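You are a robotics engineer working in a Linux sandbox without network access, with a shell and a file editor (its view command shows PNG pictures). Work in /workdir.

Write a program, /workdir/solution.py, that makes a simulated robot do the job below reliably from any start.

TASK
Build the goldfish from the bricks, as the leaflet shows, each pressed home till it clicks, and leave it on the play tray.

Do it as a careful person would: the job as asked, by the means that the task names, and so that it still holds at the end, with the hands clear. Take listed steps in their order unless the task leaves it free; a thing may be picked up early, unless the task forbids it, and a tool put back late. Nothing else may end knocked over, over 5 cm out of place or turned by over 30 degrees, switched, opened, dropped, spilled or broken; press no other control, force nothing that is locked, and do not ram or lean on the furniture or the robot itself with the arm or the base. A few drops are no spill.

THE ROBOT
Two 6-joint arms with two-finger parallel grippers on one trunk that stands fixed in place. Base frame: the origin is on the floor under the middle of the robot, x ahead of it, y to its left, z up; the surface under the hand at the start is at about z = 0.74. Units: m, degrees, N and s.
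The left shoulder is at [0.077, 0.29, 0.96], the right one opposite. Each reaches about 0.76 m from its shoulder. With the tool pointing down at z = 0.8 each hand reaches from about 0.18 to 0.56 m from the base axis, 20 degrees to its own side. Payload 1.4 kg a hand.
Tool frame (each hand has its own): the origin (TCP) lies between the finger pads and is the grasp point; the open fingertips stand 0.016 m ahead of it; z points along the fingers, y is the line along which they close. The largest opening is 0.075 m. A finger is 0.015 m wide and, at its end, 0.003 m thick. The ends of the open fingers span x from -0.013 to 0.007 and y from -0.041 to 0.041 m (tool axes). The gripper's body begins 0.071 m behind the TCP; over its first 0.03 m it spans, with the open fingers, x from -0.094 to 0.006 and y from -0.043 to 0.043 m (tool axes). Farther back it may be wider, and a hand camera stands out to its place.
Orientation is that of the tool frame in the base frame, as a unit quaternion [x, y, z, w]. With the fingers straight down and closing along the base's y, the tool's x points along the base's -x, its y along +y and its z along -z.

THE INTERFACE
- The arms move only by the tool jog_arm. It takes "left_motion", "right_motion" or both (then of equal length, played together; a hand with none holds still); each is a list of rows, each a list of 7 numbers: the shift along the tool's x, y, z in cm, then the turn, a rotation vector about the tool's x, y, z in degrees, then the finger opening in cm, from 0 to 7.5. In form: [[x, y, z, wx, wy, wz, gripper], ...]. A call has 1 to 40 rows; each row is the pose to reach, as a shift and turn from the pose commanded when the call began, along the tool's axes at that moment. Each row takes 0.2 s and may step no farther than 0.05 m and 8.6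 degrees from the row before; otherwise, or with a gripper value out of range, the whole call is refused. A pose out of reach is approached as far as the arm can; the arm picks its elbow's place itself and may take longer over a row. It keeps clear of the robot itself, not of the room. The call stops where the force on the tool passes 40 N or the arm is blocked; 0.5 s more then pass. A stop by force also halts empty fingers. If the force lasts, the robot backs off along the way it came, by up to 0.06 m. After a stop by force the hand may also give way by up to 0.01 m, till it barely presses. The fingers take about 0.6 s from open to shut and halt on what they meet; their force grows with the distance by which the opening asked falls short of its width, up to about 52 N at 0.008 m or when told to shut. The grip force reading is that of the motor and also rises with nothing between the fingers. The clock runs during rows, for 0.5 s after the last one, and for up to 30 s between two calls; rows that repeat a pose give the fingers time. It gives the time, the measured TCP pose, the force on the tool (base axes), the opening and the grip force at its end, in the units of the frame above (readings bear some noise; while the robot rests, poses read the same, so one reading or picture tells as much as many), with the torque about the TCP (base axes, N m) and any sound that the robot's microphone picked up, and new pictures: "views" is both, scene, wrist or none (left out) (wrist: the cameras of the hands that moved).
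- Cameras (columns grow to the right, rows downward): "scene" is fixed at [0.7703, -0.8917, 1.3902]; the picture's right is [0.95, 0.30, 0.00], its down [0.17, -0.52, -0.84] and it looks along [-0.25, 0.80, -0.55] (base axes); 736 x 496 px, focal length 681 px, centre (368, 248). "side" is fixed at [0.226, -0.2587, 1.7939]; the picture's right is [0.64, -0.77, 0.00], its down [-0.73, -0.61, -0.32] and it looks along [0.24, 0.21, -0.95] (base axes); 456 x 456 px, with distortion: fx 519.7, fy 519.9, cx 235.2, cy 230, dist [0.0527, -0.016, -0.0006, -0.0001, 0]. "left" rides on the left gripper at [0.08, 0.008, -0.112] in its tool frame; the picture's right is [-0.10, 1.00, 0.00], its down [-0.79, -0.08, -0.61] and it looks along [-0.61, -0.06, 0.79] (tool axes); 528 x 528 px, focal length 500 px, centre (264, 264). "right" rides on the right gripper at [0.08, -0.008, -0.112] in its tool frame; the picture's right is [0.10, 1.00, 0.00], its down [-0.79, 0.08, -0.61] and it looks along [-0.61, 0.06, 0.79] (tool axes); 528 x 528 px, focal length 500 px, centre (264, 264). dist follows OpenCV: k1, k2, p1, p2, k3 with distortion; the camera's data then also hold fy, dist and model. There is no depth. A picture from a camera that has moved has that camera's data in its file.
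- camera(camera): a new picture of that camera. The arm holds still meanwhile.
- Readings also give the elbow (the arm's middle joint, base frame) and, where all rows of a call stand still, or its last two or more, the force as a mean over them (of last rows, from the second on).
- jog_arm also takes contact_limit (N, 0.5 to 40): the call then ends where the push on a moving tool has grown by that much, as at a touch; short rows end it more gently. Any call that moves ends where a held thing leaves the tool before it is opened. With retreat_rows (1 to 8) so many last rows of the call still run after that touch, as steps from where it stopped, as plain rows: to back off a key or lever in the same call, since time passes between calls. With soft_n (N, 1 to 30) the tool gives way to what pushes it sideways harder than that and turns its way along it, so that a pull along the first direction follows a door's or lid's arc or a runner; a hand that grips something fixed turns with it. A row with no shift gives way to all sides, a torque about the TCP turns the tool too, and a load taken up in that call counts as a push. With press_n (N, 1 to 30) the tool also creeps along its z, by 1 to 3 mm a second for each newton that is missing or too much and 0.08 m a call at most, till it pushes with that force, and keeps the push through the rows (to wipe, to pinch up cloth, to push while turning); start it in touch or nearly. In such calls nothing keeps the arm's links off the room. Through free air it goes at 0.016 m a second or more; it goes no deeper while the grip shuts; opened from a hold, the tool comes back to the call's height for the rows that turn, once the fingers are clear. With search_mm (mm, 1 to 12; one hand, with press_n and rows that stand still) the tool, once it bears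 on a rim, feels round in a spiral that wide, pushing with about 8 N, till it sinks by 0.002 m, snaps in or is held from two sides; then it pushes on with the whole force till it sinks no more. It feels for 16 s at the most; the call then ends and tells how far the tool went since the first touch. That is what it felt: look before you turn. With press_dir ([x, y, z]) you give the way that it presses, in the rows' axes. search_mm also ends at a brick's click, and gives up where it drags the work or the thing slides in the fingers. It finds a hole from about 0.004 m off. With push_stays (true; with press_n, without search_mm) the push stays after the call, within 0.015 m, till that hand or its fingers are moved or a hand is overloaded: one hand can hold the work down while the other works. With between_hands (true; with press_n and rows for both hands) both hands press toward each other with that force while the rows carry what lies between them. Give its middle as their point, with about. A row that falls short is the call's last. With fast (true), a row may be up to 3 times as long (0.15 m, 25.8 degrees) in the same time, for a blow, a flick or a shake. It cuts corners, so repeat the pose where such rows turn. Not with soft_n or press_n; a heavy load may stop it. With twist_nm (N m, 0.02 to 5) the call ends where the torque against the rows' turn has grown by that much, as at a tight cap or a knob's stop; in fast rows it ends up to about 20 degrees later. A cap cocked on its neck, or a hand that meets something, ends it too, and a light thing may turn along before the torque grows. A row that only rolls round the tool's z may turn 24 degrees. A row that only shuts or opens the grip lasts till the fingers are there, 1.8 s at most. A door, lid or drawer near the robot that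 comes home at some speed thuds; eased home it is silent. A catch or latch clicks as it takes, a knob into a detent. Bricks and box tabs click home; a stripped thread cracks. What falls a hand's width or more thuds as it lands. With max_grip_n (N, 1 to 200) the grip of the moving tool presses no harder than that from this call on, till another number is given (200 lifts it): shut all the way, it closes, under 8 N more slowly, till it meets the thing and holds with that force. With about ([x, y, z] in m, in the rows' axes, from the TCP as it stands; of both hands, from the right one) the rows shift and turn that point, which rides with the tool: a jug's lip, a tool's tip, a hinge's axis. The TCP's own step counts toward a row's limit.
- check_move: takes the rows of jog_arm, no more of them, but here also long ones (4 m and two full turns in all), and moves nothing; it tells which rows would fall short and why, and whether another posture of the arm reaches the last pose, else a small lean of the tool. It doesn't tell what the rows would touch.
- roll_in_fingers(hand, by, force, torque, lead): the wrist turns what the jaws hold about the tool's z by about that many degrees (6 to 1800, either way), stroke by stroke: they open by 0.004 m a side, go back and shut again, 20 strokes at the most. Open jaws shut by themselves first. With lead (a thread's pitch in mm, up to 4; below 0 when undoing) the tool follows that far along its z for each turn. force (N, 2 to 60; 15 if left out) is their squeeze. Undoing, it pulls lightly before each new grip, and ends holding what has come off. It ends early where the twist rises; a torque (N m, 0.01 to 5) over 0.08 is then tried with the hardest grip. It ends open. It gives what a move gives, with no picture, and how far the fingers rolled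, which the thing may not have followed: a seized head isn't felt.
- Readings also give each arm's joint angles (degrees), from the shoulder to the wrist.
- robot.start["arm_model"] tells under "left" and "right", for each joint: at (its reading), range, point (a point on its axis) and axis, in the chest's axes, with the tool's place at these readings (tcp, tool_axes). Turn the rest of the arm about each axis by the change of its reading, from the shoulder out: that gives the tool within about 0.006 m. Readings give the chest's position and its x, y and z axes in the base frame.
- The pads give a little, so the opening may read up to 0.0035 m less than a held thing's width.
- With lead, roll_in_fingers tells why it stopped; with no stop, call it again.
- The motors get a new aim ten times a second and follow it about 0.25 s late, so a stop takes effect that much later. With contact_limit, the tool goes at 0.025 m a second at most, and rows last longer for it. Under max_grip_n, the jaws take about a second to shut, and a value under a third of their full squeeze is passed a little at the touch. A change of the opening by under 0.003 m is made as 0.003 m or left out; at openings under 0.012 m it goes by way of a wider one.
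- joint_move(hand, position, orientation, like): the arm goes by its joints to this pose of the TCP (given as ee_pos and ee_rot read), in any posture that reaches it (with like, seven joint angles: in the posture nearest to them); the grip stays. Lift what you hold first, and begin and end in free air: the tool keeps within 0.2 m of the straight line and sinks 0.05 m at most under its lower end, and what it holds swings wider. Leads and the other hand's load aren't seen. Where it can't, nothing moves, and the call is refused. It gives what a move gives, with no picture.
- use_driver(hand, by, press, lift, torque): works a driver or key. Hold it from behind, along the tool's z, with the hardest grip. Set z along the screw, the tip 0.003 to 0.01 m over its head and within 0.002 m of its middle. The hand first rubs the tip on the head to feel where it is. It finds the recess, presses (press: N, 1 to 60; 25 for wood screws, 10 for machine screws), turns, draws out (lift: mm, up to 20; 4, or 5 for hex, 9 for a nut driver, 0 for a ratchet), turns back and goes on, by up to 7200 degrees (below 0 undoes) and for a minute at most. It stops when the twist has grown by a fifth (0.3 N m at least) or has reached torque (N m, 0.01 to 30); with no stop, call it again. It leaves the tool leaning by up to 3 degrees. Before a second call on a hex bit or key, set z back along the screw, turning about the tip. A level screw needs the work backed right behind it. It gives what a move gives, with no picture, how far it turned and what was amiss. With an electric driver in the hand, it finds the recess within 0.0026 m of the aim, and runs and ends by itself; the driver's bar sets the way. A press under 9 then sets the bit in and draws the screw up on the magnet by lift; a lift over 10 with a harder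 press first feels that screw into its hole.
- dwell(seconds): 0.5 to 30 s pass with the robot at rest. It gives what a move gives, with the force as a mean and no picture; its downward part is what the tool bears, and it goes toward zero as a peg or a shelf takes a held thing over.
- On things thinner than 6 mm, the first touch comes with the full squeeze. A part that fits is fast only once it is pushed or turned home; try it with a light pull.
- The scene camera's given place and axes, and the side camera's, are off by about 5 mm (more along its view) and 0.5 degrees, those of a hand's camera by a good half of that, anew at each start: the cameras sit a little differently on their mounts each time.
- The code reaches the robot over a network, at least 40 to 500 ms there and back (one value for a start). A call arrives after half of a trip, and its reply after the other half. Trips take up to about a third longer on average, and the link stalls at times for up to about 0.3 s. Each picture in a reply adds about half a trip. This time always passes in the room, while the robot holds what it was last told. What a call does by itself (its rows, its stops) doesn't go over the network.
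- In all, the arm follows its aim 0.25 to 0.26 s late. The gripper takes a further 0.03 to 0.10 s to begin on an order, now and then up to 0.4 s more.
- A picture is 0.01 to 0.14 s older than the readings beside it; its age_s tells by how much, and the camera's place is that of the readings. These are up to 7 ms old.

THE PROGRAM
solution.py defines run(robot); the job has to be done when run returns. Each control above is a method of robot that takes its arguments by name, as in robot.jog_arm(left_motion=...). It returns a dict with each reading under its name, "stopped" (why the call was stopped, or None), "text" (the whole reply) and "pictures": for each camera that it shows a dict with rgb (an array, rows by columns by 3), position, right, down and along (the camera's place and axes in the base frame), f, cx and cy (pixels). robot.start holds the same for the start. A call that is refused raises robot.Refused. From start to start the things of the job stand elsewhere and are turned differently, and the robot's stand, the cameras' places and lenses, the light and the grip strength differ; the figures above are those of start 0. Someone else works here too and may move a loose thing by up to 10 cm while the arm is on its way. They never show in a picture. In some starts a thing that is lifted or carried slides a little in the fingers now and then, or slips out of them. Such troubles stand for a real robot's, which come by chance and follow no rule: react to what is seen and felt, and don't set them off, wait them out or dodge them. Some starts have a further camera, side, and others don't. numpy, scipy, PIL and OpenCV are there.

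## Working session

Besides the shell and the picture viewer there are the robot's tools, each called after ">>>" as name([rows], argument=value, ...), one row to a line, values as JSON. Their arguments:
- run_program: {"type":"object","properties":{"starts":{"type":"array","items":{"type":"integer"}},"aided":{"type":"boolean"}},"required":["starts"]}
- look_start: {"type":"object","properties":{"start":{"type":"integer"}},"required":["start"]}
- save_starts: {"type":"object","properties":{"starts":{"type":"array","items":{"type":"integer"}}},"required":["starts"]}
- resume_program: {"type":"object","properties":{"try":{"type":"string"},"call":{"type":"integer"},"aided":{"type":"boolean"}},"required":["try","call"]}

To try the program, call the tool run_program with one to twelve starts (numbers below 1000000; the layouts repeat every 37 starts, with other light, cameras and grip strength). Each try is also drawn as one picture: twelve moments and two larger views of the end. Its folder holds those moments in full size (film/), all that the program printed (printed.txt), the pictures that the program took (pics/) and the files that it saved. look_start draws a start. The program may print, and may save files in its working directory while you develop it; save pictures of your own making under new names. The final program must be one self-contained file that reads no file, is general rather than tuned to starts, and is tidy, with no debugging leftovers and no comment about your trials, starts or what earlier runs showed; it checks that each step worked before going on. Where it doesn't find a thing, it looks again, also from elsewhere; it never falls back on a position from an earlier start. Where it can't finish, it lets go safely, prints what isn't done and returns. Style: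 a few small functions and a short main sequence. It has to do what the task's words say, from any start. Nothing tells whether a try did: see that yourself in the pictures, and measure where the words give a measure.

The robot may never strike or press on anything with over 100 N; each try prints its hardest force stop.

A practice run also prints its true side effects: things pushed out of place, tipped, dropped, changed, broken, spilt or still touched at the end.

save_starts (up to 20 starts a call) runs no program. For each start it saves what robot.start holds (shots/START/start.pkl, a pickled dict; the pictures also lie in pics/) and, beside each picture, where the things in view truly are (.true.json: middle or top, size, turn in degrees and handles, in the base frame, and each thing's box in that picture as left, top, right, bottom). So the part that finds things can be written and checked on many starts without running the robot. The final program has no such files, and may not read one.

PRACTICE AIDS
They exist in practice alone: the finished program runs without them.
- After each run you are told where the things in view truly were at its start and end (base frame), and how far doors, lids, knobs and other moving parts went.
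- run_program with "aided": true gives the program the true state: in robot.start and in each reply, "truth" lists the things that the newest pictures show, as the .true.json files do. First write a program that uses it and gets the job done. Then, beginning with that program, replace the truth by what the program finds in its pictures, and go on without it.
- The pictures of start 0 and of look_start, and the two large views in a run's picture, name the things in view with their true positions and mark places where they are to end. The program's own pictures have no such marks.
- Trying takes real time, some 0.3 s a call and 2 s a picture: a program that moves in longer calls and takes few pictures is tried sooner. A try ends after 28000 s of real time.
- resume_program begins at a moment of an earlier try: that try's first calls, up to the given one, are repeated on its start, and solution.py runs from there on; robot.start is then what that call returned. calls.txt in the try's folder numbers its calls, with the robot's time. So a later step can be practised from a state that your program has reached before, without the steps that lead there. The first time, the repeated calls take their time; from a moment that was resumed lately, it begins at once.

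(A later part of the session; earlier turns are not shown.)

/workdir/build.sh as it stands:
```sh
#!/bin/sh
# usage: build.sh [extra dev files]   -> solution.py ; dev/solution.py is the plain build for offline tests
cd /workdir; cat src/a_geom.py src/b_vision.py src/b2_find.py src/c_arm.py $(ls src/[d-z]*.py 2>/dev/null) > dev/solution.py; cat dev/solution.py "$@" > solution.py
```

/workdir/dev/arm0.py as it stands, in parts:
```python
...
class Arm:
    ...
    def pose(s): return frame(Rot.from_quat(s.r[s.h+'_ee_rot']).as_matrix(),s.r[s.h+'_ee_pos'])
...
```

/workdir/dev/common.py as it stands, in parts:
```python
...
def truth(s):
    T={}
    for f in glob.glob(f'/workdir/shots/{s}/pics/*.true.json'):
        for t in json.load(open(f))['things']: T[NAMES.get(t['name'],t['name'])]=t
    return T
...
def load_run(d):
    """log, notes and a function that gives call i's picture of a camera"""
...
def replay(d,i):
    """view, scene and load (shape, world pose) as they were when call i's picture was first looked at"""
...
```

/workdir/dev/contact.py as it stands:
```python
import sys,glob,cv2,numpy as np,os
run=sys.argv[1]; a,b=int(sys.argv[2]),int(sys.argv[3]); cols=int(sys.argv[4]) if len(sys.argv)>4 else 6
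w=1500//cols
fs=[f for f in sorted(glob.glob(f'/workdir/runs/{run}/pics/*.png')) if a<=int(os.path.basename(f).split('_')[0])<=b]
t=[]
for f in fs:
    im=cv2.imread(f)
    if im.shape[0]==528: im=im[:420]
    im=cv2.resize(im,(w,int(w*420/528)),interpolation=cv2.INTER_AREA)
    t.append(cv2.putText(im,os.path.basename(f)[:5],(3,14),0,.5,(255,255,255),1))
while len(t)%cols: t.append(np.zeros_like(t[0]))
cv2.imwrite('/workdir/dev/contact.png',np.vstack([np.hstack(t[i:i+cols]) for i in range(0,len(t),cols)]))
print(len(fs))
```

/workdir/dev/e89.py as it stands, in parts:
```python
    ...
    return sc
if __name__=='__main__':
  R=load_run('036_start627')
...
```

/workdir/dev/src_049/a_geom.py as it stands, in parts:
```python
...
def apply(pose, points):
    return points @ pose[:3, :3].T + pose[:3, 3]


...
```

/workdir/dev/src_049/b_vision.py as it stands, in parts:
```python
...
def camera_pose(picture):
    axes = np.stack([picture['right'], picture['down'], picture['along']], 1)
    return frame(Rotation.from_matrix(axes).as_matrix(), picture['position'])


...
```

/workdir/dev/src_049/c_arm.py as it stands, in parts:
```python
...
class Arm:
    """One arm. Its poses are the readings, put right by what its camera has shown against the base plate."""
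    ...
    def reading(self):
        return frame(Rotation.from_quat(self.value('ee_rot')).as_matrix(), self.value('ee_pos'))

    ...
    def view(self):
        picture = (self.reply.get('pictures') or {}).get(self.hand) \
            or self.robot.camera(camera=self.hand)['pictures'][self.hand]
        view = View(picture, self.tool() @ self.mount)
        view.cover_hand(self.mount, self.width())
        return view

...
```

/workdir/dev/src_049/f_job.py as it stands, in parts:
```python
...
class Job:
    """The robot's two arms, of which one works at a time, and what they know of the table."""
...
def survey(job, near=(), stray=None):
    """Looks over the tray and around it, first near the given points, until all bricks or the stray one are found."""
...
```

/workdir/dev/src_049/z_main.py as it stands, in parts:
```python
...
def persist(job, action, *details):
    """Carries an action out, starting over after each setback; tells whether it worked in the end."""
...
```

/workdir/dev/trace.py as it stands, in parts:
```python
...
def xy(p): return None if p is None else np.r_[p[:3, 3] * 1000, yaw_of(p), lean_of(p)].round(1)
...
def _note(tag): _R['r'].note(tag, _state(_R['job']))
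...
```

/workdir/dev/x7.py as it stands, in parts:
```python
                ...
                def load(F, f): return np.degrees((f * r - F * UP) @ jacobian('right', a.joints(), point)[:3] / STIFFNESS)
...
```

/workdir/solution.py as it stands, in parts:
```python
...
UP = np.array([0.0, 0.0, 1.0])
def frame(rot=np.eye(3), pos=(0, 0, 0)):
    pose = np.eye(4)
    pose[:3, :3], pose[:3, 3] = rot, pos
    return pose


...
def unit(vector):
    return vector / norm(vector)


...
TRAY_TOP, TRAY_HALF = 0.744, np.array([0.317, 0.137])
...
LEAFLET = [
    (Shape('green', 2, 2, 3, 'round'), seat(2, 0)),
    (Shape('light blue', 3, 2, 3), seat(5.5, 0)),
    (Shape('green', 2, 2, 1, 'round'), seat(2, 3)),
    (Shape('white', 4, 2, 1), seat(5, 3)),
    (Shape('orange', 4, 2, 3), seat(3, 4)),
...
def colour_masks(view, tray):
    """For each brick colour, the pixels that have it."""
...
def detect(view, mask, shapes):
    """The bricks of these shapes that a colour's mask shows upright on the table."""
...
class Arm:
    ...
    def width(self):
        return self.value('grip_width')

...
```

```bash
cd /workdir && cat src/c_arm.py && python dev/contact.py 049_start792 1 35 5
```

```text
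# ---------------------------------------------------------------- the arms

HANDS = ('left', 'right')
ROOT = {'left': np.array([0.06, 0.3, 0.96]), 'right': np.array([0.06, -0.3, 0.96])}
UPPER_ARM, FOREARM, WRIST, HAND = 0.264, 0.2522, 0.0741, 0.1662
FINGER_SET, SHOULDER_SET, ELBOW_SET, FINGERTIP = 0.044, 0.02, np.radians(13.76), 0.016
# Joints, in degrees: bearing, shoulder, elbow, wrist pitch, wrist side, roll.
LOWEST, HIGHEST = np.array([-140, -60, 20, -87, -87, -117]), np.array([140, 117, 170, 87, 87, 117])
RESERVE = np.array([10, 10, 17, 6, 15, 12])
STIFFNESS = np.array([80, 75, 75, 10, 10, 10])
LAG = np.array([0.28, 0.65, 0.5, 0.45, 0.6, 0.35])
RUN_UP = np.array([0, 2.2, 0, 2.0, 2.4, 2.0])
WIDEST = 0.075


class Trouble(Exception):
    """A step didn't work out."""


class Stopped(Trouble):
    """The robot ended a move by itself."""


def forward(hand, joints):
    bearing, shoulder, elbow, pitch, side, roll = np.radians(joints)
    out = np.array([np.cos(bearing), np.sin(bearing), 0])

    def link(angle):
        return np.sin(angle) * out + np.cos(angle) * UP

    total = shoulder + elbow + pitch
    z = np.cos(side) * link(total) + np.sin(side) * np.array([-out[1], out[0], 0])
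    x = np.cos(roll) * link(total + np.pi / 2) + np.sin(roll) * np.cross(z, link(total + np.pi / 2))
    wrist = ROOT[hand] + SHOULDER_SET * out + UPPER_ARM * link(shoulder) \
        + FOREARM * link(shoulder + elbow - ELBOW_SET) + WRIST * link(total)
    return frame(np.stack([x, np.cross(z, x), z], 1), wrist + HAND * z + FINGER_SET * x)


def inverse(hand, poses):
    """Joints for one or many tool poses; beyond reach, those of the stretched arm."""
    x, z = poses[..., :3, 0], poses[..., :3, 2]
    wrist = poses[..., :3, 3] - FINGER_SET * x - HAND * z - ROOT[hand]
    bearing = np.arctan2(wrist[..., 1], wrist[..., 0])
    c, s = np.cos(bearing), np.sin(bearing)
    (x_out, x_side, x_up), (z_out, z_side, z_up), (out, _, up) = (
        (v[..., 0] * c + v[..., 1] * s, v[..., 1] * c - v[..., 0] * s, v[..., 2]) for v in (x, z, wrist))
    total, side = np.arctan2(z_out, z_up) % (2 * np.pi), np.arcsin(np.clip(z_side, -1, 1))
    out, up = out - SHOULDER_SET - WRIST * np.sin(total), up - WRIST * np.cos(total)
    length = np.clip(np.hypot(out, up), 0.05, UPPER_ARM + FOREARM - 0.0012)
    elbow = np.arccos((length ** 2 - UPPER_ARM ** 2 - FOREARM ** 2) / (2 * UPPER_ARM * FOREARM)) + ELBOW_SET
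    shoulder = np.arctan2(out, up) - np.arccos((UPPER_ARM ** 2 + length ** 2 - FOREARM ** 2) / (2 * UPPER_ARM * length))
    roll = np.arctan2(x_side / np.cos(side), x_out * np.cos(total) - x_up * np.sin(total))
    return np.degrees(np.stack([bearing, shoulder, elbow, total - shoulder - elbow, side, roll], -1))


def leeway(hand, poses):
    """How far the joints keep from their limits, as a share of what they should keep in reserve."""
    joints = inverse(hand, poses)
    return (np.minimum(joints - LOWEST, HIGHEST - joints) / RESERVE).min(-1)


def jacobian(hand, joints, point):
    """How a point that rides with the tool shifts, and how the tool turns, for each radian of each joint."""
    here, columns = inv(forward(hand, joints)), []
    for step in np.eye(6) * 0.01:
        change = forward(hand, joints + step) @ here
        columns.append(np.r_[apply(change, point) - point, untwist(change)[3:]] / np.radians(0.01))
    return np.array(columns).T


def pointing(yaw, tilt):
    """Fingers down, the camera looking toward `yaw`, then tilted so that they point that way too."""
    return turn('ZY', [yaw, -tilt]) @ np.diag([-1.0, 1.0, -1.0])


def between(hand, start, end, stride):
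    """Even steps in the joints, none of which shifts the tool by much more than `stride`."""
    step = untwist(inv(forward(hand, start)) @ forward(hand, end))
    count = int(max(norm(step[:3]), norm(step[3:]) / 3, np.abs(end - start).max() / 200) / stride) + 1
    return [start + (end - start) * k / count for k in range(1, count + 1)]


class Arm:
    """One arm. Its poses are the readings, put right by what its camera has shown against the base plate."""

    def __init__(self, robot, hand):
        self.robot, self.hand, self.reply = robot, hand, robot.start
        self.error, self.offset, self.mount = np.eye(3), np.zeros(3), np.eye(4)
        self.command, self.adrift, self.lags = self.joints(), False, np.array([LAG, LAG])
        self.opening, self.load, self.clicks = WIDEST, None, 0

    def value(self, name):
        return self.reply[f'{self.hand}_{name}']

    def width(self):
        return self.value('grip_width')

    def reading(self):
        return frame(Rotation.from_quat(self.value('ee_rot')).as_matrix(), self.value('ee_pos'))

    def joints(self):
        return inverse(self.hand, self.reading())

    def swing(self, poses):
        x, y = poses[..., :2, 3].reshape(-1, 2).mean(0) - ROOT[self.hand][:2]
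        return np.array([(x, -y, 0), (y, x, 0), (0, 0, np.hypot(x, y))]) / np.hypot(x, y)

    def tool(self, joints=None):
        pose = frame(pos=self.offset) @ (self.reading() if joints is None else forward(self.hand, joints))
        return frame(self.swing(pose) @ self.error @ self.swing(pose).T @ pose[:3, :3], pose[:3, 3])

    def as_read(self, poses):
        """What the readings would be with the tool at one or many poses."""
        read, swing = poses.copy(), self.swing(poses)
        read[..., :3, :3] = swing @ self.error.T @ swing.T @ poses[..., :3, :3]
        read[..., :3, 3] -= self.offset
        return read

    def joints_for(self, pose):
        return inverse(self.hand, self.as_read(pose)).clip(LOWEST, HIGHEST)

    def level(self, pose, yaw=None):
        """Learns from the base plate, which lies flat on the tray but was seen at `pose`; returns where it is then."""
        seen, swing = inv(self.tool()) @ pose, self.swing(self.tool())
        fix = turn('z', yaw_of(pose) if yaw is None else yaw) @ pose[:3, :3].T
        self.error = swing.T @ fix @ swing @ self.error
        self.offset[2] += TRAY_TOP - (self.tool() @ seen)[2, 3]
        return self.tool() @ seen

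    def carried(self):
        return [(self.load.shape, self.tool() @ self.load.pose)] if self.load else []

    def view(self):
        picture = (self.reply.get('pictures') or {}).get(self.hand) \
            or self.robot.camera(camera=self.hand)['pictures'][self.hand]
        view = View(picture, self.tool() @ self.mount)
        view.cover_hand(self.mount, self.width())
        return view

    def reset(self):
        """In free air: makes the commanded pose, from which all rows count, a known one."""
        self.command, self.adrift = self.joints().clip(LOWEST + 1, HIGHEST - 1), False
        pose = forward(self.hand, self.command)
        self.reply = self.robot.joint_move(hand=self.hand, position=pose[:3, 3].tolist(),
                                           orientation=Rotation.from_matrix(pose[:3, :3]).as_quat().tolist())

    def play(self, path, opening=None, look=False):
        """Commands the joint positions one after another, in as many rows and calls as they need."""
        self.opening = self.opening if opening is None else float(np.clip(opening, 0, WIDEST))
        path = np.clip([self.command, *path], LOWEST, HIGHEST)
        path = [joints for start, end in zip(path, path[1:]) for joints in between(self.hand, start, end, 0.04)]
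        while path:
            batch, path, back = path[:40], path[40:], inv(forward(self.hand, self.command))
            steps = [untwist(back @ forward(self.hand, joints)) for joints in batch]
            rows = [np.r_[step[:3] * 100, np.degrees(step[3:]), self.opening * 100].tolist() for step in steps]
            options = {'views': 'wrist'} if look and not path else {}
            self.reply = self.robot.jog_arm(**{f'{self.hand}_motion': rows}, **options)
            self.command = batch[-1]
            heard = ' '.join(line for line in self.reply['text'].splitlines() if line.startswith('heard'))
            self.clicks += heard.count('click') - heard.count('pop')
            if self.reply['stopped'] or 'out of reach' in self.reply['text']:
                self.command, self.adrift = self.joints(), True
                raise Stopped(f"the {self.hand} arm was stopped: {self.reply['stopped'] or 'out of reach'}")

    def glide(self, path, opening=None, look=False, stride=0.032):
        """Moves through the joint positions, leading each joint by as much as its friction holds it back."""
        at, lead, rows, commands = self.joints(), np.zeros(6), [], []
        for start, end in zip([at, *path], path):
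            steps = [start, *between(self.hand, start, end, stride)]
            rows += [*steps[1:-1], 0.35 * steps[-2] + 0.65 * end, end]
        for joints in rows + rows[-1:]:
            moving = np.abs(joints - at) > 0.15
            lead, at = np.where(moving, LAG * np.sign(joints - at), lead), np.where(moving, joints, at)
            commands.append(joints + lead)
        self.play(commands, opening, look)

    def move(self, *poses, opening=None, look=False):
        self.glide([self.joints_for(pose) for pose in poses], opening, look, stride=0.014)

    def grip(self, opening):
        """Works the fingers once the arm bears on nothing; returns how wide they stand then."""
        if np.abs(self.command - self.joints()).max() > 2:
            self.relax()
        with suppress(Stopped):
            self.play([self.joints()] * 4, opening)
        return self.width()

    def axes(self):
        """As rows: outward in the plane of the arm, across that plane, and up."""
        return turn('z', self.joints()[0]).T

    def rates(self, point):
        """How a point shifts (m) and the tool turns (degrees) in these axes, for each degree of each joint."""
        shift, spin = np.split(jacobian(self.hand, self.joints(), point - self.offset), 2)
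        return np.vstack([np.radians(self.axes() @ shift), self.axes() @ spin])

    def nudge(self, turns, sides):
        """Turns joints by less than they stick: each backs off to the given side and comes in with a run-up."""
        sides, goal, which = sides * (turns != 0), self.joints() + turns, (np.int8(sides > 0), range(6))
        self.play([goal + sides * (share * RUN_UP - self.lags[which]) for share in (1, 0.7, 0.3, 0, 0)], look=True)
        short = np.clip(sides * (self.joints() - goal), -0.3, 0.3)
        self.lags[which] = np.clip(self.lags[which] + 0.3 * short, 0.4 * LAG, 1.6 * LAG)

    def bear(self, point, shift, force):
        """Shifts a point within the plane of the arm and then pushes there; both are given as (outward, up)."""
        rates, turns = self.rates(point), np.zeros(6)
        turns[1:4] = np.linalg.solve(rates[[0, 2, 4], 1:4], [*shift, 0])
        there = self.joints() + turns
        push = np.degrees(np.degrees(force @ rates[[0, 2]]) / STIFFNESS)
        if shift[1]:
            there += LAG * np.clip(turns / 0.3, -1, 1)
            path = [*np.linspace(self.command, there, 4)[1:], there + push / 2]
        else:
            path = np.linspace(self.command, there + push, 5)[1:-1]
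        self.play([*path, there + push, there + push], look=True)

    def press(self, pose, point, force):
        """Holds the tool to a pose while it pushes straight down at a point."""
        goal = self.joints_for(pose) - np.degrees(np.degrees(force * self.rates(point)[2]) / STIFFNESS)
        with suppress(Stopped):
            self.play([*np.linspace(self.command, goal, 5)[1:], goal], look=True)

    def relax(self):
        with suppress(Stopped):
            self.play(np.linspace(self.command, self.joints(), 3)[1:])
15
```

View /workdir/dev/contact.png

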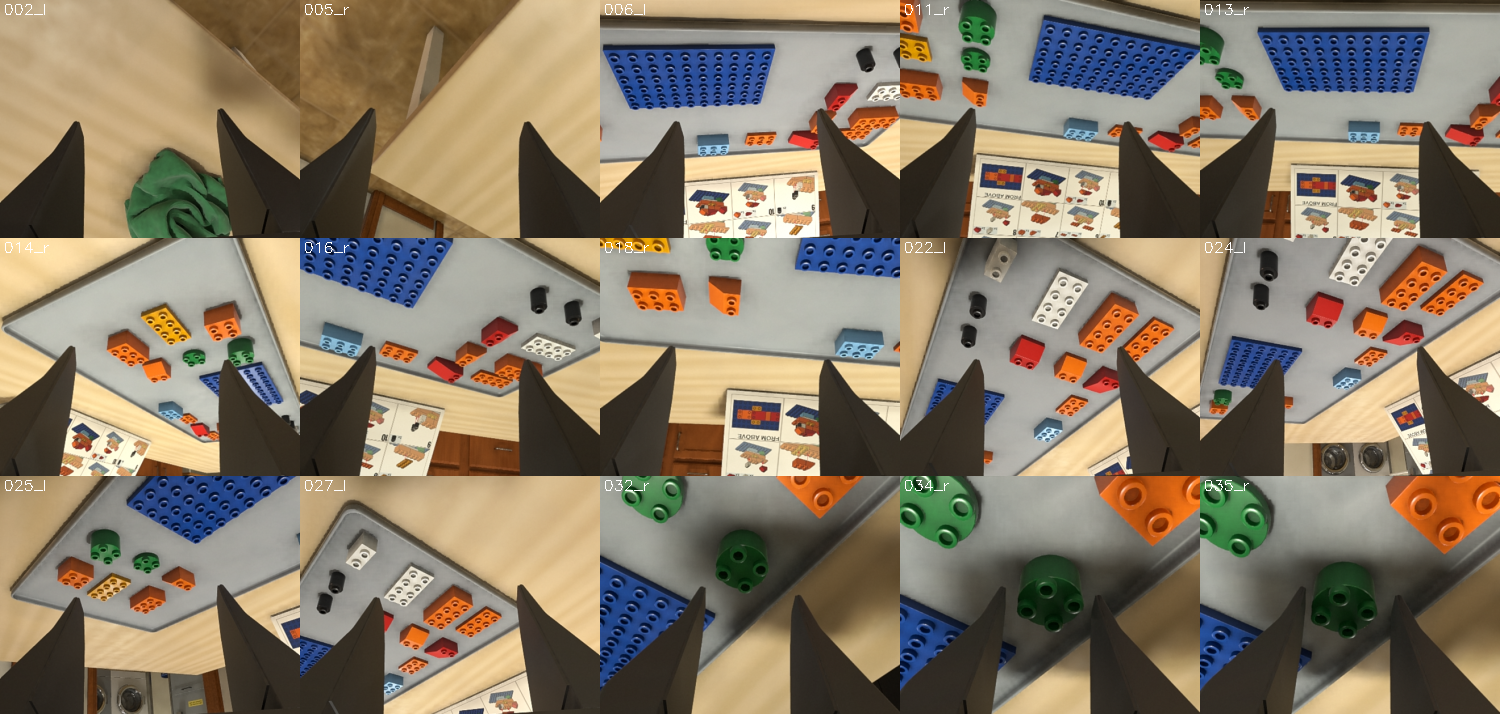

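```bash
cd /workdir && cat dev/short.py dev/resume.py dev/drop.py dev/p28.py; cat dev/tr.sh
```

```text
PATIENCE = 6
def restore(robot, run, call):
    log, notes = pickle.load(open(f'/workdir/runs/{run}/log.pkl', 'rb'))
    st = [n for n in notes if n[0] <= call and n[2]][-1][2]
    robot.start = {**robot.start, 'pictures': {c: robot.camera(camera=c)['pictures'][c] for c in ('left', 'right', 'scene')}}
    job = Job(robot)
    for a in job.arms:
        B = st['arms'][a.hand]; a.error, a.offset, a.mount, a.lags, a.clicks, a.opening, a.command = B['error'], B['offset'], B['mount'], B['lags'], B['clicks'], B['opening'], B['command']
        a.load = B['load'] and Brick(LEAFLET[B['load'][0]][0], *B['load'][1:])
    sc = job.scene = Scene(job.arms, st['tray'], st['base']); sc.merit = st['merit']
    sc.loose = [Brick(LEAFLET[k][0], p, s) for k, p, s in st['loose']]; sc.built = alone(BASE) + [(LEAFLET[k][0], p) for k, p in st['built']]
    job.arm, job.ready = job.arms[HANDS.index(st['hand'])], True
    return job
def tell(robot, ref=None):
    T = {t['name']: t for t in robot.camera(camera='scene')['truth'] if 'tray' not in t['name']}
    if ref: print('   ', [(n, (1000 * (np.array(t['centre']) - ref[n]['centre'])).round().astype(int).tolist(), t['tilt']) for n, t in T.items() if 'centre' in t and n in ref and norm(np.array(t['centre']) - ref[n]['centre']) > .0015])
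    return T
def hear(arm): return ' '.join(l[7:] for l in arm.reply['text'].splitlines() if l.startswith('heard'))
def push(arm, pose, point, F):
    goal = arm.joints_for(pose) + np.degrees(np.degrees((arm.axes() @ F) @ arm.rates(point)[:3]) / STIFFNESS)
    with suppress(Stopped): arm.play([*np.linspace(arm.command, goal, 5)[1:], goal])
def clasp(job, col, z):
    sc = job.scene; opts = []
    for yaw in (0, 180):
        for tilt in TILTS[1:6]:
            G = Grip(yaw, tilt, ((col - 5) * PITCH, 0, z), .0355, 0)
            opts += [(strain(a, sc.base @ G.pose) + G.cost + 2 * (a is not job.arm), a, G) for a in job.arms if sc.room_for(G, sc.base)]
    c, arm, G = min(opts, key=lambda o: o[0])
    reach_model(job, arm, G); arm.grip(0); return arm
LONGEST = 2600
_fetch = fetch; _dropped = set()
def fetch(job, step):
    arm = _fetch(job, step); n = len(job.done())
    rng = np.random.default_rng([n, int(abs(job.robot.start['left_ee_pos'][1]) * 1e4)])
    if n not in _dropped and rng.random() < 0.2:
        _dropped.add(n); share = min(rng.random() * 1.4, 1)
        s = Seating(job.scene, arm, step); goal = s.tool_at(s.over * UP); a, b = arm.joints(), arm.joints_for(goal)
        pose = arm.tool(a + share * (b - a)); pose = raised(pose, max(goal[2, 3] - pose[2, 3], 0))
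        travel(job.scene, arm, pose, look=False); say('DROP', round(share, 2), xy(arm.carried()[0][1]))
        arm.grip(arm.width() + 0.008); arm.grip(0)
        raise Stopped('dropped')
    return arm
from ed import *
cut('src/e_scene.py','        for along, across, yaw in product(np.arange(-6, 7)',None,'''        loose = self.things(model=False)
        for along, across, yaw in product(np.arange(-9, 10) * 0.02, np.arange(-12, 13) * 0.012, range(-30, 31, 10)):
            shift = self.tray[:3, :2] @ (along, across)
            way = [flat(*self.base[:3, 3] + share * shift, yaw_of(self.base) + share * yaw)
                   for share in (1, 0.75, 0.5, 0.25)[:3 + (norm(shift) > 0.12)]]
            if self.on_tray(apply(way[0], BASE.corners), 0.018) \\
                    and clear_of(self.built, apply(inv(way[0]), needed), 0.012) \\
                    and clear_of(loose, np.vstack([apply(pose, rim) for pose in way]), 0.016):
                yield way[0]
''')
#!/bin/sh
awk -v a=$2 -v b=$3 '$1+0>=a && $1+0<=b' /workdir/runs/$1/trace.txt | sed 's/  */ /g; s/\[ /[/g' | cut -c1-150
```

```bash
cd /workdir && cat > dev/only_survey.py <<'E'
def _run(robot):
    job = Job(robot)
    persist(job, prepare); survey(job); _note('end')
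    T = [t for l in robot.log for t in l[2].get('truth') or [] if 'centre' in t]
    for b in job.scene.loose:
        m = apply(b.pose, b.shape.middle)
        t = min(T, key=lambda t: norm(m - t['centre'])) if T else None
        if not t or norm(m - t['centre']) > .012 or b.shape.colour.split()[0] not in t['name']: print(b.shape.name, xy(b.pose), round(float(b.score), 2), t and (t['name'], (1000 * (m - t['centre'])).round()))
    print(len(job.scene.loose))
E
./build.sh dev/tap.py dev/trace.py dev/only_survey.py
```

```text
(no output)
```

>>> run_program(starts=[792,777,797], aided=true)

```text
start 792: the program ran to its end; ended at 70 s after 17 calls; force stops 0; side effects: none; picture: runs/050_start792/film.png
truly, at the start (base frame, m): play tray top [0.521, -0.021, 0.744], turned -94.0 degrees; blue base plate middle [0.454, -0.017, 0.749], turned 87.0 degrees; light blue two-by-three brick middle [0.608, -0.006, 0.756], turned -95.0 degrees; green round brick middle [0.414, -0.152, 0.756], turned -93.0 degrees; white two-by-four building plate middle [0.502, 0.243, 0.749], turned -91.0 degrees; green round plate middle [0.475, -0.16, 0.749], turned 88.0 degrees; orange two-by-four brick middle [0.563, 0.241, 0.756], turned 87.0 degrees; orange two-by-three brick middle [0.531, -0.232, 0.756], turned 89.0 degrees; yellow two-by-four building plate middle [0.468, -0.239, 0.749], turned 86.0 degrees; orange two-by-three building plate middle [0.614, 0.071, 0.749], turned -95.0 degrees; orange two-by-four building plate middle [0.625, 0.233, 0.749], turned -93.0 degrees; orange two-by-two brick middle [0.41, -0.218, 0.756], turned -97.0 degrees; orange two-by-two sloped brick middle [0.533, -0.165, 0.756], turned -96.0 degrees; red two-by-two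 sloped brick middle [0.499, 0.166, 0.756], turned 83.0 degrees; white one-by-two brick middle [0.434, 0.268, 0.756], turned -97.0 degrees; black round brick middle [0.429, 0.211, 0.756], turned 88.0 degrees
truly, at the end (base frame, m): play tray top [0.521, -0.021, 0.744], turned -94.0 degrees; blue base plate middle [0.454, -0.017, 0.749], turned 87.0 degrees; light blue two-by-three brick middle [0.608, -0.006, 0.756], turned -95.0 degrees; green round brick middle [0.414, -0.152, 0.756], turned -93.0 degrees; white two-by-four building plate middle [0.502, 0.243, 0.749], turned -91.0 degrees; green round plate middle [0.475, -0.16, 0.749], turned 88.0 degrees; orange two-by-four brick middle [0.563, 0.241, 0.756], turned 87.0 degrees; orange two-by-three brick middle [0.531, -0.232, 0.756], turned 89.0 degrees; yellow two-by-four building plate middle [0.468, -0.239, 0.749], turned 86.0 degrees; orange two-by-three building plate middle [0.614, 0.071, 0.749], turned -95.0 degrees; orange two-by-four building plate middle [0.625, 0.233, 0.749], turned -93.0 degrees; orange two-by-two brick middle [0.41, -0.218, 0.756], turned -97.0 degrees; orange two-by-two sloped brick middle [0.533, -0.165, 0.756], turned -96.0 degrees; red two-by-two sloped brick middle [0.499, 0.166, 0.756], turned 83.0 degrees; white one-by-two brick middle [0.434, 0.268, 0.756], turned -97.0 degrees; black round brick middle [0.429, 0.211, 0.756], turned 88.0 degrees
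green 2x2 round plate [ 488.1 -153.1  744.    -3.6    0. ] 0.98 ('green round plate', array([13.,  7.,  0.]))
red 2x3 sloped brick [662.4 196.2 744.  -95.7   0. ] 0.83 ('orange two-by-four building plate', array([ 37., -37.,   7.]))
orange 2x2 sloped brick [557.4 161.6 744.   85.1   0. ] 0.83 ('red two-by-two sloped brick', array([58., -4., -0.]))
black 1x1 round brick [436.  162.6 744.    0.    0. ] 0.79 ('black round brick', array([  7., -48.,  -0.]))
17
real time 65 in calls 46 calls 18 pictures 15 clock 70.0
BUILT 0

start 777: the program ran to its end; ended at 113 s after 28 calls; force stops 0; side effects: none; picture: runs/050_start777/film.png
truly, at the start (base frame, m): play tray top [0.532, -0.088, 0.744], turned -89.0 degrees; blue base plate middle [0.465, -0.091, 0.749], turned 92.0 degrees; light blue two-by-three brick middle [0.617, -0.066, 0.756], turned -89.0 degrees; green round brick middle [0.437, -0.229, 0.756], turned -87.0 degrees; white two-by-four building plate middle [0.489, 0.173, 0.749], turned -86.0 degrees; green round plate middle [0.499, -0.231, 0.749], turned 93.0 degrees; orange two-by-four brick middle [0.549, 0.176, 0.756], turned 93.0 degrees; orange two-by-three brick middle [0.561, -0.297, 0.756], turned 94.0 degrees; yellow two-by-four building plate middle [0.499, -0.31, 0.749], turned 92.0 degrees; orange two-by-three building plate middle [0.616, 0.012, 0.749], turned -90.0 degrees; orange two-by-four building plate middle [0.612, 0.174, 0.749], turned -88.0 degrees; orange two-by-two brick middle [0.439, -0.295, 0.756], turned -91.0 degrees; orange two-by-two sloped brick middle [0.557, -0.231, 0.756], turned -90.0 degrees; red two-by-two sloped brick middle [0.493, 0.096, 0.756], turned 89.0 degrees; white one-by-two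 brick middle [0.418, 0.191, 0.756], turned -92.0 degrees; black round brick middle [0.419, 0.134, 0.756], turned 93.0 degrees
truly, at the end (base frame, m): play tray top [0.532, -0.088, 0.744], turned -89.0 degrees; blue base plate middle [0.465, -0.091, 0.749], turned 92.0 degrees; light blue two-by-three brick middle [0.617, -0.066, 0.756], turned -89.0 degrees; green round brick middle [0.437, -0.229, 0.756], turned -87.0 degrees; white two-by-four building plate middle [0.489, 0.173, 0.749], turned -86.0 degrees; green round plate middle [0.499, -0.231, 0.749], turned 93.0 degrees; orange two-by-four brick middle [0.549, 0.176, 0.756], turned 93.0 degrees; orange two-by-three brick middle [0.561, -0.297, 0.756], turned 94.0 degrees; yellow two-by-four building plate middle [0.499, -0.31, 0.749], turned 92.0 degrees; orange two-by-three building plate middle [0.616, 0.012, 0.749], turned -90.0 degrees; orange two-by-four building plate middle [0.612, 0.174, 0.749], turned -88.0 degrees; orange two-by-two brick middle [0.439, -0.295, 0.756], turned -91.0 degrees; orange two-by-two sloped brick middle [0.557, -0.231, 0.756], turned -90.0 degrees; red two-by-two sloped brick middle [0.493, 0.096, 0.756], turned 89.0 degrees; white one-by-two brick middle [0.418, 0.191, 0.756], turned -92.0 degrees; black round brick middle [0.419, 0.134, 0.756], turned 93.0 degrees
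green 2x2 round plate [ 519.9 -238.3  744.    93.8    0. ] 1.01 ('green round plate', array([21., -7.,  0.]))
yellow 2x4 plate [ 511.2 -318.2  744.    91.4    0. ] 1.01 ('yellow two-by-four building plate', array([12., -8.,  0.]))
orange 2x2 sloped brick [ 583.8 -235.4  744.   -90.2    0. ] 0.99 ('orange two-by-two sloped brick', array([27., -4., -0.]))
orange 2x3 plate [628.9  25.5 744.   91.    0. ] 0.98 ('orange two-by-three building plate', array([13., 14.,  0.]))
red 2x2 sloped brick [501.4 114.4 744.   91.1   0. ] 0.96 ('red two-by-two sloped brick', array([ 8., 18., -0.]))
green 2x2 round brick [ 449.9 -232.8  744.     2.7    0. ] 0.91 ('green round brick', array([13., -4., -0.]))
orange 2x2 sloped brick [562.1 105.4 744.   91.6   0. ] 0.9 ('red two-by-two sloped brick', array([69.,  9., -0.]))
red 2x3 sloped brick [617.5  93.1 744.  -89.7   0. ] 0.88 ('orange two-by-three building plate', array([ 1., 81.,  7.]))
black 1x1 round brick [424.2  95.2 744.    0.    0. ] 0.88 ('black round brick', array([  5., -39.,  -0.]))
orange 2x4 plate [638.7 211.7 744.   93.2   0. ] 0.71 ('orange two-by-four building plate', array([27., 38.,  0.]))
16
real time 103 in calls 77 calls 29 pictures 24 clock 112.9
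BUILT 0

start 797: the program ran to its end; ended at 73 s after 17 calls; force stops 0; side effects: none; picture: runs/050_start797/film.png
truly, at the start (base frame, m): play tray top [0.52, -0.093, 0.744], turned -110.0 degrees; blue base plate middle [0.457, -0.072, 0.749], turned 72.0 degrees; light blue two-by-three brick middle [0.608, -0.102, 0.756], turned -110.0 degrees; green round brick middle [0.381, -0.191, 0.756], turned -108.0 degrees; white two-by-four building plate middle [0.573, 0.167, 0.749], turned -106.0 degrees; green round plate middle [0.438, -0.214, 0.749], turned 72.0 degrees; orange two-by-four brick middle [0.63, 0.148, 0.756], turned 72.0 degrees; orange two-by-three brick middle [0.473, -0.299, 0.756], turned 73.0 degrees; yellow two-by-four building plate middle [0.41, -0.289, 0.749], turned 71.0 degrees; orange two-by-three building plate middle [0.634, -0.029, 0.749], turned -110.0 degrees; orange two-by-four building plate middle [0.688, 0.124, 0.749], turned -109.0 degrees; orange two-by-two brick middle [0.36, -0.253, 0.756], turned -112.0 degrees; orange two-by-two sloped brick middle [0.493, -0.235, 0.756], turned -111.0 degrees; red two-by-two sloped brick middle [0.549, 0.094, 0.756], turned 68.0 degrees; white one-by-two brick middle [0.513, 0.209, 0.756], turned -113.0 degrees; black round brick middle [0.494, 0.155, 0.756], turned 73.0 degrees
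truly, at the end (base frame, m): play tray top [0.52, -0.093, 0.744], turned -110.0 degrees; blue base plate middle [0.457, -0.072, 0.749], turned 72.0 degrees; light blue two-by-three brick middle [0.608, -0.102, 0.756], turned -110.0 degrees; green round brick middle [0.381, -0.191, 0.756], turned -108.0 degrees; white two-by-four building plate middle [0.573, 0.167, 0.749], turned -106.0 degrees; green round plate middle [0.438, -0.214, 0.749], turned 72.0 degrees; orange two-by-four brick middle [0.63, 0.148, 0.756], turned 72.0 degrees; orange two-by-three brick middle [0.473, -0.299, 0.756], turned 73.0 degrees; yellow two-by-four building plate middle [0.41, -0.289, 0.749], turned 71.0 degrees; orange two-by-three building plate middle [0.634, -0.029, 0.749], turned -110.0 degrees; orange two-by-four building plate middle [0.688, 0.124, 0.749], turned -109.0 degrees; orange two-by-two brick middle [0.36, -0.253, 0.756], turned -112.0 degrees; orange two-by-two sloped brick middle [0.493, -0.235, 0.756], turned -111.0 degrees; red two-by-two sloped brick middle [0.549, 0.094, 0.756], turned 68.0 degrees; white one-by-two brick middle [0.513, 0.209, 0.756], turned -113.0 degrees; black round brick middle [0.494, 0.155, 0.756], turned 73.0 degrees
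orange 2x3 plate [631.7 -15.8 744.   71.4   0. ] 1.06 ('orange two-by-three building plate', array([-2., 13.,  0.]))
orange 2x4 plate [694.8 142.  744.   73.1   0. ] 1.0 ('orange two-by-four building plate', array([ 7., 18.,  0.]))
orange 2x2 sloped brick [617.6  76.  744.   69.7   0. ] 0.97 ('red two-by-two sloped brick', array([ 69., -18.,  -0.]))
red 2x3 sloped brick [ 663.9   51.6  744.  -108.8    0. ] 0.96 ('orange two-by-four building plate', array([-24., -72.,   7.]))
black 1x1 round brick [486.9 111.5 744.    0.    0. ] 0.91 ('black round brick', array([ -7., -43.,  -0.]))
17
real time 68 in calls 47 calls 18 pictures 15 clock 72.8
BUILT 0
```

```bash
cd /workdir && ./build.sh && ls -d runs/*/log.pkl | sed 's/runs\///; s/\/log.pkl//' | tr '\n' ' '; ls shots | tr '\n' ' '; df -h /workdir | tail -1; python - <<'E'
import json,glob
f=glob.glob('/workdir/shots/*/pics/*scene.true.json')[0]
print(f,[ (t['name'],t.get('centre')) for t in json.load(open(f))['things']])
E
sed -n 1,40p runs/050_start792/trace.txt | cut -c1-170; sed -n 1,40p runs/050_start777/trace.txt | cut -c1-170
```

```text
013_start103 013_start29 013_start66 014_start103 014_start140 014_start66 015_start0 015_start13 015_start140 016_start370 016_start371 016_start373 016_start375 016_start378 016_start383 016_start390 016_start399 017_start29 017_start408 017_start409 017_start412 017_start413 017_start415 017_start420 017_start425 017_start427 017_start430 017_start431 017_start443 018_start446 018_start448 018_start449 018_start450 018_start457 018_start462 018_start464 018_start465 018_start468 018_start475 018_start479 018_start480 019_start486 019_start487 019_start494 019_start497 019_start501 019_start505 019_start512 019_start517 019_start522 019_start523 019_start527 019_start531 020_start527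 021_start527 022_start527 023_start527 024_start527 025_start505 026_start505 027_start505 028_start555 028_start556 028_start558 028_start562 028_start563 028_start565 028_start566 028_start567 028_start569 028_start570 028_start572 028_start574 029_start572 030_start577 030_start578 030_start580 030_start581 030_start582 030_start583 030_start584 030_start585 031_start587 031_start588 031_start589 031_start614 031_start615 031_start616 031_start617 031_start618 031_start619 031_start620 031_start621 031_start622 032_start615 033_start615 034_start615 035_start615 036_start623 036_start624 036_start625 036_start626 036_start627 036_start628 036_start629 036_start630 037_start666 037_start671 037_start677 037_start679 037_start686 037_start690 037_start695 037_start697 037_start701 037_start702 037_start723 037_start739 038_start702 039_start566 040_start566 041_start566 042_start566 043_start566 044_start742 044_start743 044_start744 044_start746 044_start749 044_start750 044_start756 044_start758 044_start759 044_start761 044_start775 044_start776 045_start566 046_start566 047_start749 048_start749 050_start777 050_start792 050_start797 0 1 10 11 12 13 14 15 16 17 18 19 2 20 21 22 23 24 25 26 27 28 29 3 30 31 32 33 34 35 36 37 38 39 4 40 41 42 43 44 45 46 47 48 49 5 50 51 52 53 54 55 56 6 7 8 9 /dev/vda        252G   19G   63G  23% /
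/workdir/shots/3/pics/000_scene.true.json [('play tray', None), ('blue base plate', [0.382, -0.012, 0.749]), ('light blue two-by-three brick', [0.536, -0.023, 0.756]), ('green round brick', [0.323, -0.139, 0.756]), ('white two-by-four building plate', [0.468, 0.239, 0.749]), ('green round plate', [0.382, -0.156, 0.749]), ('orange two-by-four brick', [0.527, 0.227, 0.756]), ('orange two-by-three brick', [0.427, -0.235, 0.756]), ('yellow two-by-four building plate', [0.363, -0.233, 0.749]), ('orange two-by-three building plate', [0.553, 0.052, 0.749]), ('orange two-by-four building plate', [0.588, 0.211, 0.749]), ('orange two-by-two brick', [0.309, -0.204, 0.756]), ('orange two-by-two sloped brick', [0.439, -0.17, 0.756]), ('red two-by-two sloped brick', [0.454, 0.163, 0.756]), ('white one-by-two brick', [0.404, 0.273, 0.756]), ('black round brick', [0.391, 0.217, 0.756])]
0 mount [  83.92    8.86 -116.54  -28.58  -31.28   91.91] 0.87
2 mount [  84.09    8.64 -116.73  -28.63  -31.23   91.84] 0.89
2 mount [  77.53   -7.7  -107.17  -30.35  -27.51   81.03] 0.87
4 mount [  77.63   -7.65 -107.48  -30.31  -27.53   81.  ] 0.85
4 tray [520. -16. 744. -94.   0.] 0.73
4 find_model [452.3 -11.6 737.2 -93.7   3.3] 0.51
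5 find_model [459.3 -31.9 755.2 -90.1   4.3] 0.63
5 level left [ 1.18  4.16 -3.62] [ 0.    0.   -4.68] [452.5 -30.3 744.  -93.7   0. ]
8 find_model [448.9 -20.6 734.2 -91.    2.1] 0.61
8 level right [-0.17 -2.13 -2.62] [0.   0.   4.38] [457.4 -23.1 744.  -93.7   0. ]
9 noted right 2 of 17 [('light blue 2x3 brick', 0.65)]
10 noted right 7 of 17 [('light blue 2x3 brick', 0.65), ('orange 2x3 brick', 0.64)]
11 noted right 12 of 17 [('orange 2x3 brick', 0.64)]
12 noted right 12 of 17 []
15 noted left 15 of 17 [('white 1x2 brick', 0.67)]
16 noted left 17 of 17 [('white 1x2 brick', 0.67), ('green 2x2 round brick', 0.59)]
17 noted left 17 of 17 [('white 1x2 brick', 0.67)]
0 mount [  79.55    8.32 -107.8   -28.74  -31.34   91.98] 0.86
2 mount [  79.44    8.46 -107.71  -28.69  -31.36   92.03] 0.86
2 mount [  78.74   -8.2  -108.42  -30.7   -27.97   81.08] 0.83
4 mount [  78.63   -8.42 -108.27  -30.73  -27.93   80.97] 0.87
4 tray [548. -92. 744. -88.   0.] 0.67
4 find_model [483.7 -90.6 747.  -87.3   1.3] 0.28
7 tray [548. -92. 744. -88.   0.] 0.69
7 find_model [483.8 -90.8 746.7 -87.3   1.3] 0.28
10 tray [548. -92. 744. -88.   0.] 0.7
10 find_model [483.7 -90.7 746.8 -87.3   1.3] 0.28
11 find_model [ 467.1 -107.8  755.5  -84.7    4.5] 0.65
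11 level left [ 2.21  3.95 -2.62] [ 0.    0.   -4.92] [ 461.7 -101.3  744.   -87.3    0. ]
14 find_model [460.5 -70.9 747.  -82.5   0.9] 0.66
14 level right [-0.66  0.67 -4.82] [ 0.    0.   -2.31] [462.1 -83.9 744.  -87.3   0. ]
15 noted right 5 of 17 []
16 noted right 9 of 17 []
17 noted right 13 of 17 []
18 noted right 14 of 17 []
19 noted right 14 of 17 []
20 noted right 15 of 17 []
21 noted right 15 of 17 []
22 noted right 16 of 17 []
23 noted right 16 of 17 []
24 noted right 16 of 17 []
25 noted right 16 of 17 []
26 noted right 16 of 17 []
27 noted right 16 of 17 []
28 noted right 16 of 17 []
```

```bash
cd /workdir/dev && cat > e102.py <<'E'
"""survey detections of recorded runs"""
from common import *
from solution import *
from multiprocessing import Pool
SH=list(dict.fromkeys(s for s,_ in LEAFLET))
def one(run):
    R=load_run(run); log,notes,pic=R; out=[]
    end=min([n[0] for n in notes if n[1] in('step','end')]+[99])
    for i in sorted({n[0] for n in notes if n[1]=='view' and n[0]<=end and n[2]}):
        v,sc,a=replay(R,i)
        if v.pose[2,3]<.95 or a.width()<.07 or not any(np.abs(b.offset[:2]).max()>0 for b in sc.arms): continue
        masks=colour_masks(v,sc.tray)
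        seen=[(SH.index(b.shape),b.pose,float(b.score)) for c,m in masks.items() for b in detect(v,m,[s for s in SH if s.colour==c])]
        out.append(dict(run=run,call=i,hand=a.hand,cam=v.pose,tray=sc.tray,base=sc.base,seen=seen))
    return out
if __name__=='__main__':
    runs=[p.split('/')[-2] for k in ('028','030','031','036','037','044','050') for p in sorted(glob.glob(f'/workdir/runs/{k}_*/log.pkl'))]
    with Pool(2) as P: D=P.map(one,runs,1)
    pickle.dump(dict(zip(runs,D)),open('survey.pkl','wb')); print(len(runs),sum(map(len,D)))
E
time OMP_NUM_THREADS=1 timeout 560 python e102.py
```

```text
67 346
real	3m45.471s
user	7m2.844s
sys	0m1.619s
```

```bash
cd /workdir/dev && cat > e103.py <<'E'
from common import *
from solution import *
SH=list(dict.fromkeys(s for s,_ in LEAFLET))
D=pickle.load(open('survey.pkl','rb'))
def known(run):
    T=truth(int(run.split('start')[1])%37)
    return {n:np.array(t['centre']) for n,t in T.items() if 'centre' in t}
def pattern(K):
    o=K['red 2x2 sloped brick']; x=unit((K['orange 2x2 sloped brick']-o)*(1,1,0)); return frame(np.stack([x,np.cross(UP,x),UP],1),o)
try: EXTRA=pickle.load(open('extra.pkl','rb'))
except Exception:
    acc={}
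    for run,V in D.items():
        K=known(run); P=pattern(K)
        for v in V:
            ref=[p for k,p,s in v['seen'] if SH[k].name=='red 2x2 sloped brick' and s>.8]
            if not ref or norm((ref[0]-v['cam'])[:3,3])>.33: continue
            for k,p,s in v['seen']:
                n=SH[k].name; q=p[:3,3]-ref[0][:3,3]+K['red 2x2 sloped brick']
                if s>.8 and n in('red 2x3 sloped brick','orange 2x2 sloped brick','black 1x1 round brick') and (n not in K or norm((q-K[n])[:2])>.03) and norm(q-K['red 2x2 sloped brick'])<.15: acc.setdefault(n,[]).append(apply(inv(P),q))
    EXTRA={n:np.median(a,0) for n,a in acc.items()}; print({n:(np.median(a,0)*1e3,np.std(a,0)*1e3,len(a)) for n,a in acc.items()}); pickle.dump(EXTRA,open('extra.pkl','wb'))
def true_list(run):
    K=known(run); P=pattern(K)
    return [(n,c) for n,c in K.items() if n in [s.name for s in SH]]+[(n,apply(P,c)) for n,c in EXTRA.items()]
if __name__=='__main__':
    rows=[]
    for run,V in D.items():
        T=true_list(run)
        for v in V:
            for k,p,s in v['seen']:
                e=min(((p[:3,3]-c)[:2] for n,c in T if n==SH[k].name),key=norm); r=(p-v['cam'])[:3,3]
                rows.append((norm(r),-r[2],norm(e),s,e@unit(r[:2]),p[2,3]-TRAY_TOP))
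    A=np.array(rows); pickle.dump(A,open('rows.pkl','wb'))
    for name,x,edges in (('range',A[:,0],np.arange(.2,.7,.04)),('r2/h',A[:,0]**2/A[:,1],[.2,.3,.35,.4,.5,.6,.7,.8,1,1.3,3])):
        print(name)
        for a,b in zip(edges,edges[1:]):
            m=(x>=a)&(x<b)&(A[:,3]>.65)
            if m.sum(): print(f'{a:.2f} n{m.sum():4d} err',np.percentile(A[m,2],[50,90,98,100])*1e3,'score',np.percentile(A[m,3],[10,50,90]))
E
python e103.py
```

```text
{'orange 2x2 sloped brick': (array([12.27, 62.52,  0.33]), array([1.12, 0.71, 0.81]), 7), 'black 1x1 round brick': (array([ -7.76, -69.43,  -0.33]), array([0.97, 1.46, 1.6 ]), 8), 'red 2x3 sloped brick': (array([ 32.74, 120.05,   1.71]), array([0., 0., 0.]), 1)}
range
0.24 n   5 err [ 7.76 16.91 19.25 19.83] score [0.69 0.79 0.89]
0.28 n 259 err [ 6.46 14.7  21.14 83.07] score [0.77 0.89 1.  ]
0.32 n 438 err [  6.12  13.84  21.61 321.21] score [0.75 0.87 0.98]
0.36 n 409 err [ 6.81 14.22 22.88 29.06] score [0.76 0.88 0.98]
0.40 n 277 err [ 8.53 15.55 23.85 31.93] score [0.74 0.87 0.98]
0.44 n 198 err [  9.54  17.29  30.24 139.6 ] score [0.71 0.83 0.97]
0.48 n  84 err [13.97 24.63 30.59 31.27] score [0.68 0.81 0.92]
0.52 n  28 err [ 11.1   31.01 100.82 169.44] score [0.66 0.73 0.9 ]
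0.56 n   7 err [ 9.35 15.05 19.07 20.07] score [0.66 0.75 0.8 ]
0.60 n   2 err [ 9.88 12.88 13.48 13.63] score [0.72 0.73 0.75]
0.64 n   1 err [13.13 13.13 13.13 13.13] score [0.81 0.81 0.81]
r2/h
0.20 n   2 err [37.95 61.93 66.73 67.92] score [0.67 0.68 0.7 ]
0.30 n  46 err [  5.92  16.8  106.89 321.21] score [0.73 0.84 0.94]
0.35 n 189 err [ 5.62 14.63 21.49 81.9 ] score [0.74 0.89 1.01]
0.40 n 388 err [ 5.45 12.68 18.71 26.82] score [0.77 0.89 0.99]
0.50 n 307 err [ 6.71 13.82 21.23 26.47] score [0.76 0.88 0.98]
0.60 n 250 err [ 7.61 15.44 22.22 24.55] score [0.76 0.88 0.98]
0.70 n 166 err [ 9.4  17.16 23.49 31.93] score [0.74 0.88 0.98]
0.80 n 210 err [ 9.7  20.24 25.38 31.83] score [0.71 0.85 0.97]
1.00 n 128 err [ 11.58  26.62  38.29 139.6 ] score [0.69 0.81 0.92]
1.30 n  24 err [ 12.42  37.68 255.16 328.19] score [0.66 0.72 0.8 ]
```

```bash
cd /workdir/dev && cat > e104.py <<'E'
"""survey of an untraced run, with the calibration of a traced one"""
from e103 import *
def views(run,traced,numbers):
    log,notes,pic=load_run(traced); st=[n for n in notes if n[1]=='end'][0][2]; out=[]
    for n in numbers:
        f=glob.glob(f'/workdir/runs/{run}/pics/{n:03d}_*.json')[0]; h=f.split('_')[-1][:-5]; p=json.load(open(f)); p['rgb']=cv2.imread(f[:-5]+'.png')[...,::-1]
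        class R: start=log[0][2]
        a=Arm(R,h); nominal=inv(a.reading())@camera_pose(log[0][2]['pictures'][h]); read=camera_pose(p)@inv(nominal)
        B=st['arms'][h]; a.error,a.mount,a.offset=B['error'],B['mount'],B['offset']
        p={**log[0][2]['pictures'][h],**p}
        a.reply={f'{h}_ee_rot':Rotation.from_matrix(read[:3,:3]).as_quat(),f'{h}_ee_pos':read[:3,3],f'{h}_grip_width':.075,'pictures':{h:p}}
        v=a.view(); masks=colour_masks(v,st['tray'])
        seen=[(SH.index(b.shape),b.pose,float(b.score)) for c,m in masks.items() for b in detect(v,m,[s for s in SH if s.colour==c])]
        out.append(dict(run=run,call=n,hand=h,cam=v.pose,tray=st['tray'],base=st['base'],seen=seen))
    return out
D['049_start792']=V=views('049_start792','050_start792',[13,14,16,18,22,24,25,27]); T=true_list('049_start792')
pickle.dump(D,open('survey.pkl','wb'))
for v in V:
    for k,p,s in v['seen']:
        e=min(((p[:3,3]-c)[:2] for n,c in T if n==SH[k].name),key=norm); r=(p-v['cam'])[:3,3]
        if 'slope' in SH[k].name or norm(e)>.02: print(v['call'],v['hand'],SH[k].name,p[:3,3]*1e3,'err',e*1e3,'score',round(s,2),'range',norm(r).round(2),(norm(r)**2/-r[2]).round(2))
E
python e104.py
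```

```text
13 right red 2x3 sloped brick [627.02 133.87 740.51] err [  5.26 -11.83] score 0.65 range 0.48 1.11
14 right red 2x3 sloped brick [661.99 194.76 745.31] err [40.22 49.06] score 0.85 range 0.77 2.96
14 right orange 2x2 sloped brick [ 549.67 -157.31  746.89] err [16.67  7.69] score 0.9 range 0.44 0.95
14 right orange 2x3 plate [656.36 117.49 741.21] err [42.36 46.49] score 0.58 range 0.71 2.43
14 right light blue 2x3 brick [645.2   27.42 740.71] err [37.2  33.42] score 0.67 range 0.63 1.91
16 right red 2x2 sloped brick [505.85 160.4  742.45] err [ 6.85 -5.6 ] score 0.84 range 0.36 0.64
16 right red 2x3 sloped brick [628.96 138.51 742.5 ] err [ 7.2  -7.19] score 0.75 range 0.45 0.98
16 right orange 2x2 sloped brick [569.12 153.4  742.92] err [ 6.68 -6.79] score 0.84 range 0.41 0.81
18 right orange 2x2 sloped brick [ 536.35 -176.3   742.01] err [  3.35 -11.3 ] score 0.89 range 0.31 0.47
22 left red 2x2 sloped brick [494.08 168.06 734.45] err [-4.92  2.06] score 0.82 range 0.35 0.5
22 left orange 2x2 sloped brick [557.12 161.89 731.57] err [-5.32  1.7 ] score 0.81 range 0.38 0.56
24 left red 2x2 sloped brick [492.95 171.01 736.34] err [-6.05  5.01] score 0.88 range 0.34 0.54
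24 left red 2x3 sloped brick [613.87 151.62 731.1 ] err [-7.89  5.92] score 0.74 range 0.41 0.75
24 left orange 2x2 sloped brick [556.22 164.55 732.73] err [-6.22  4.36] score 0.81 range 0.37 0.62
25 left orange 2x2 sloped brick [ 531.29 -177.17  739.12] err [ -1.71 -12.17] score 0.83 range 0.4 0.76
27 left red 2x3 sloped brick [613.57 155.31 732.4 ] err [-8.19  9.61] score 0.74 range 0.47 0.85
27 left orange 2x2 sloped brick [556.28 167.4  733.22] err [-6.16  7.21] score 0.81 range 0.43 0.73
```

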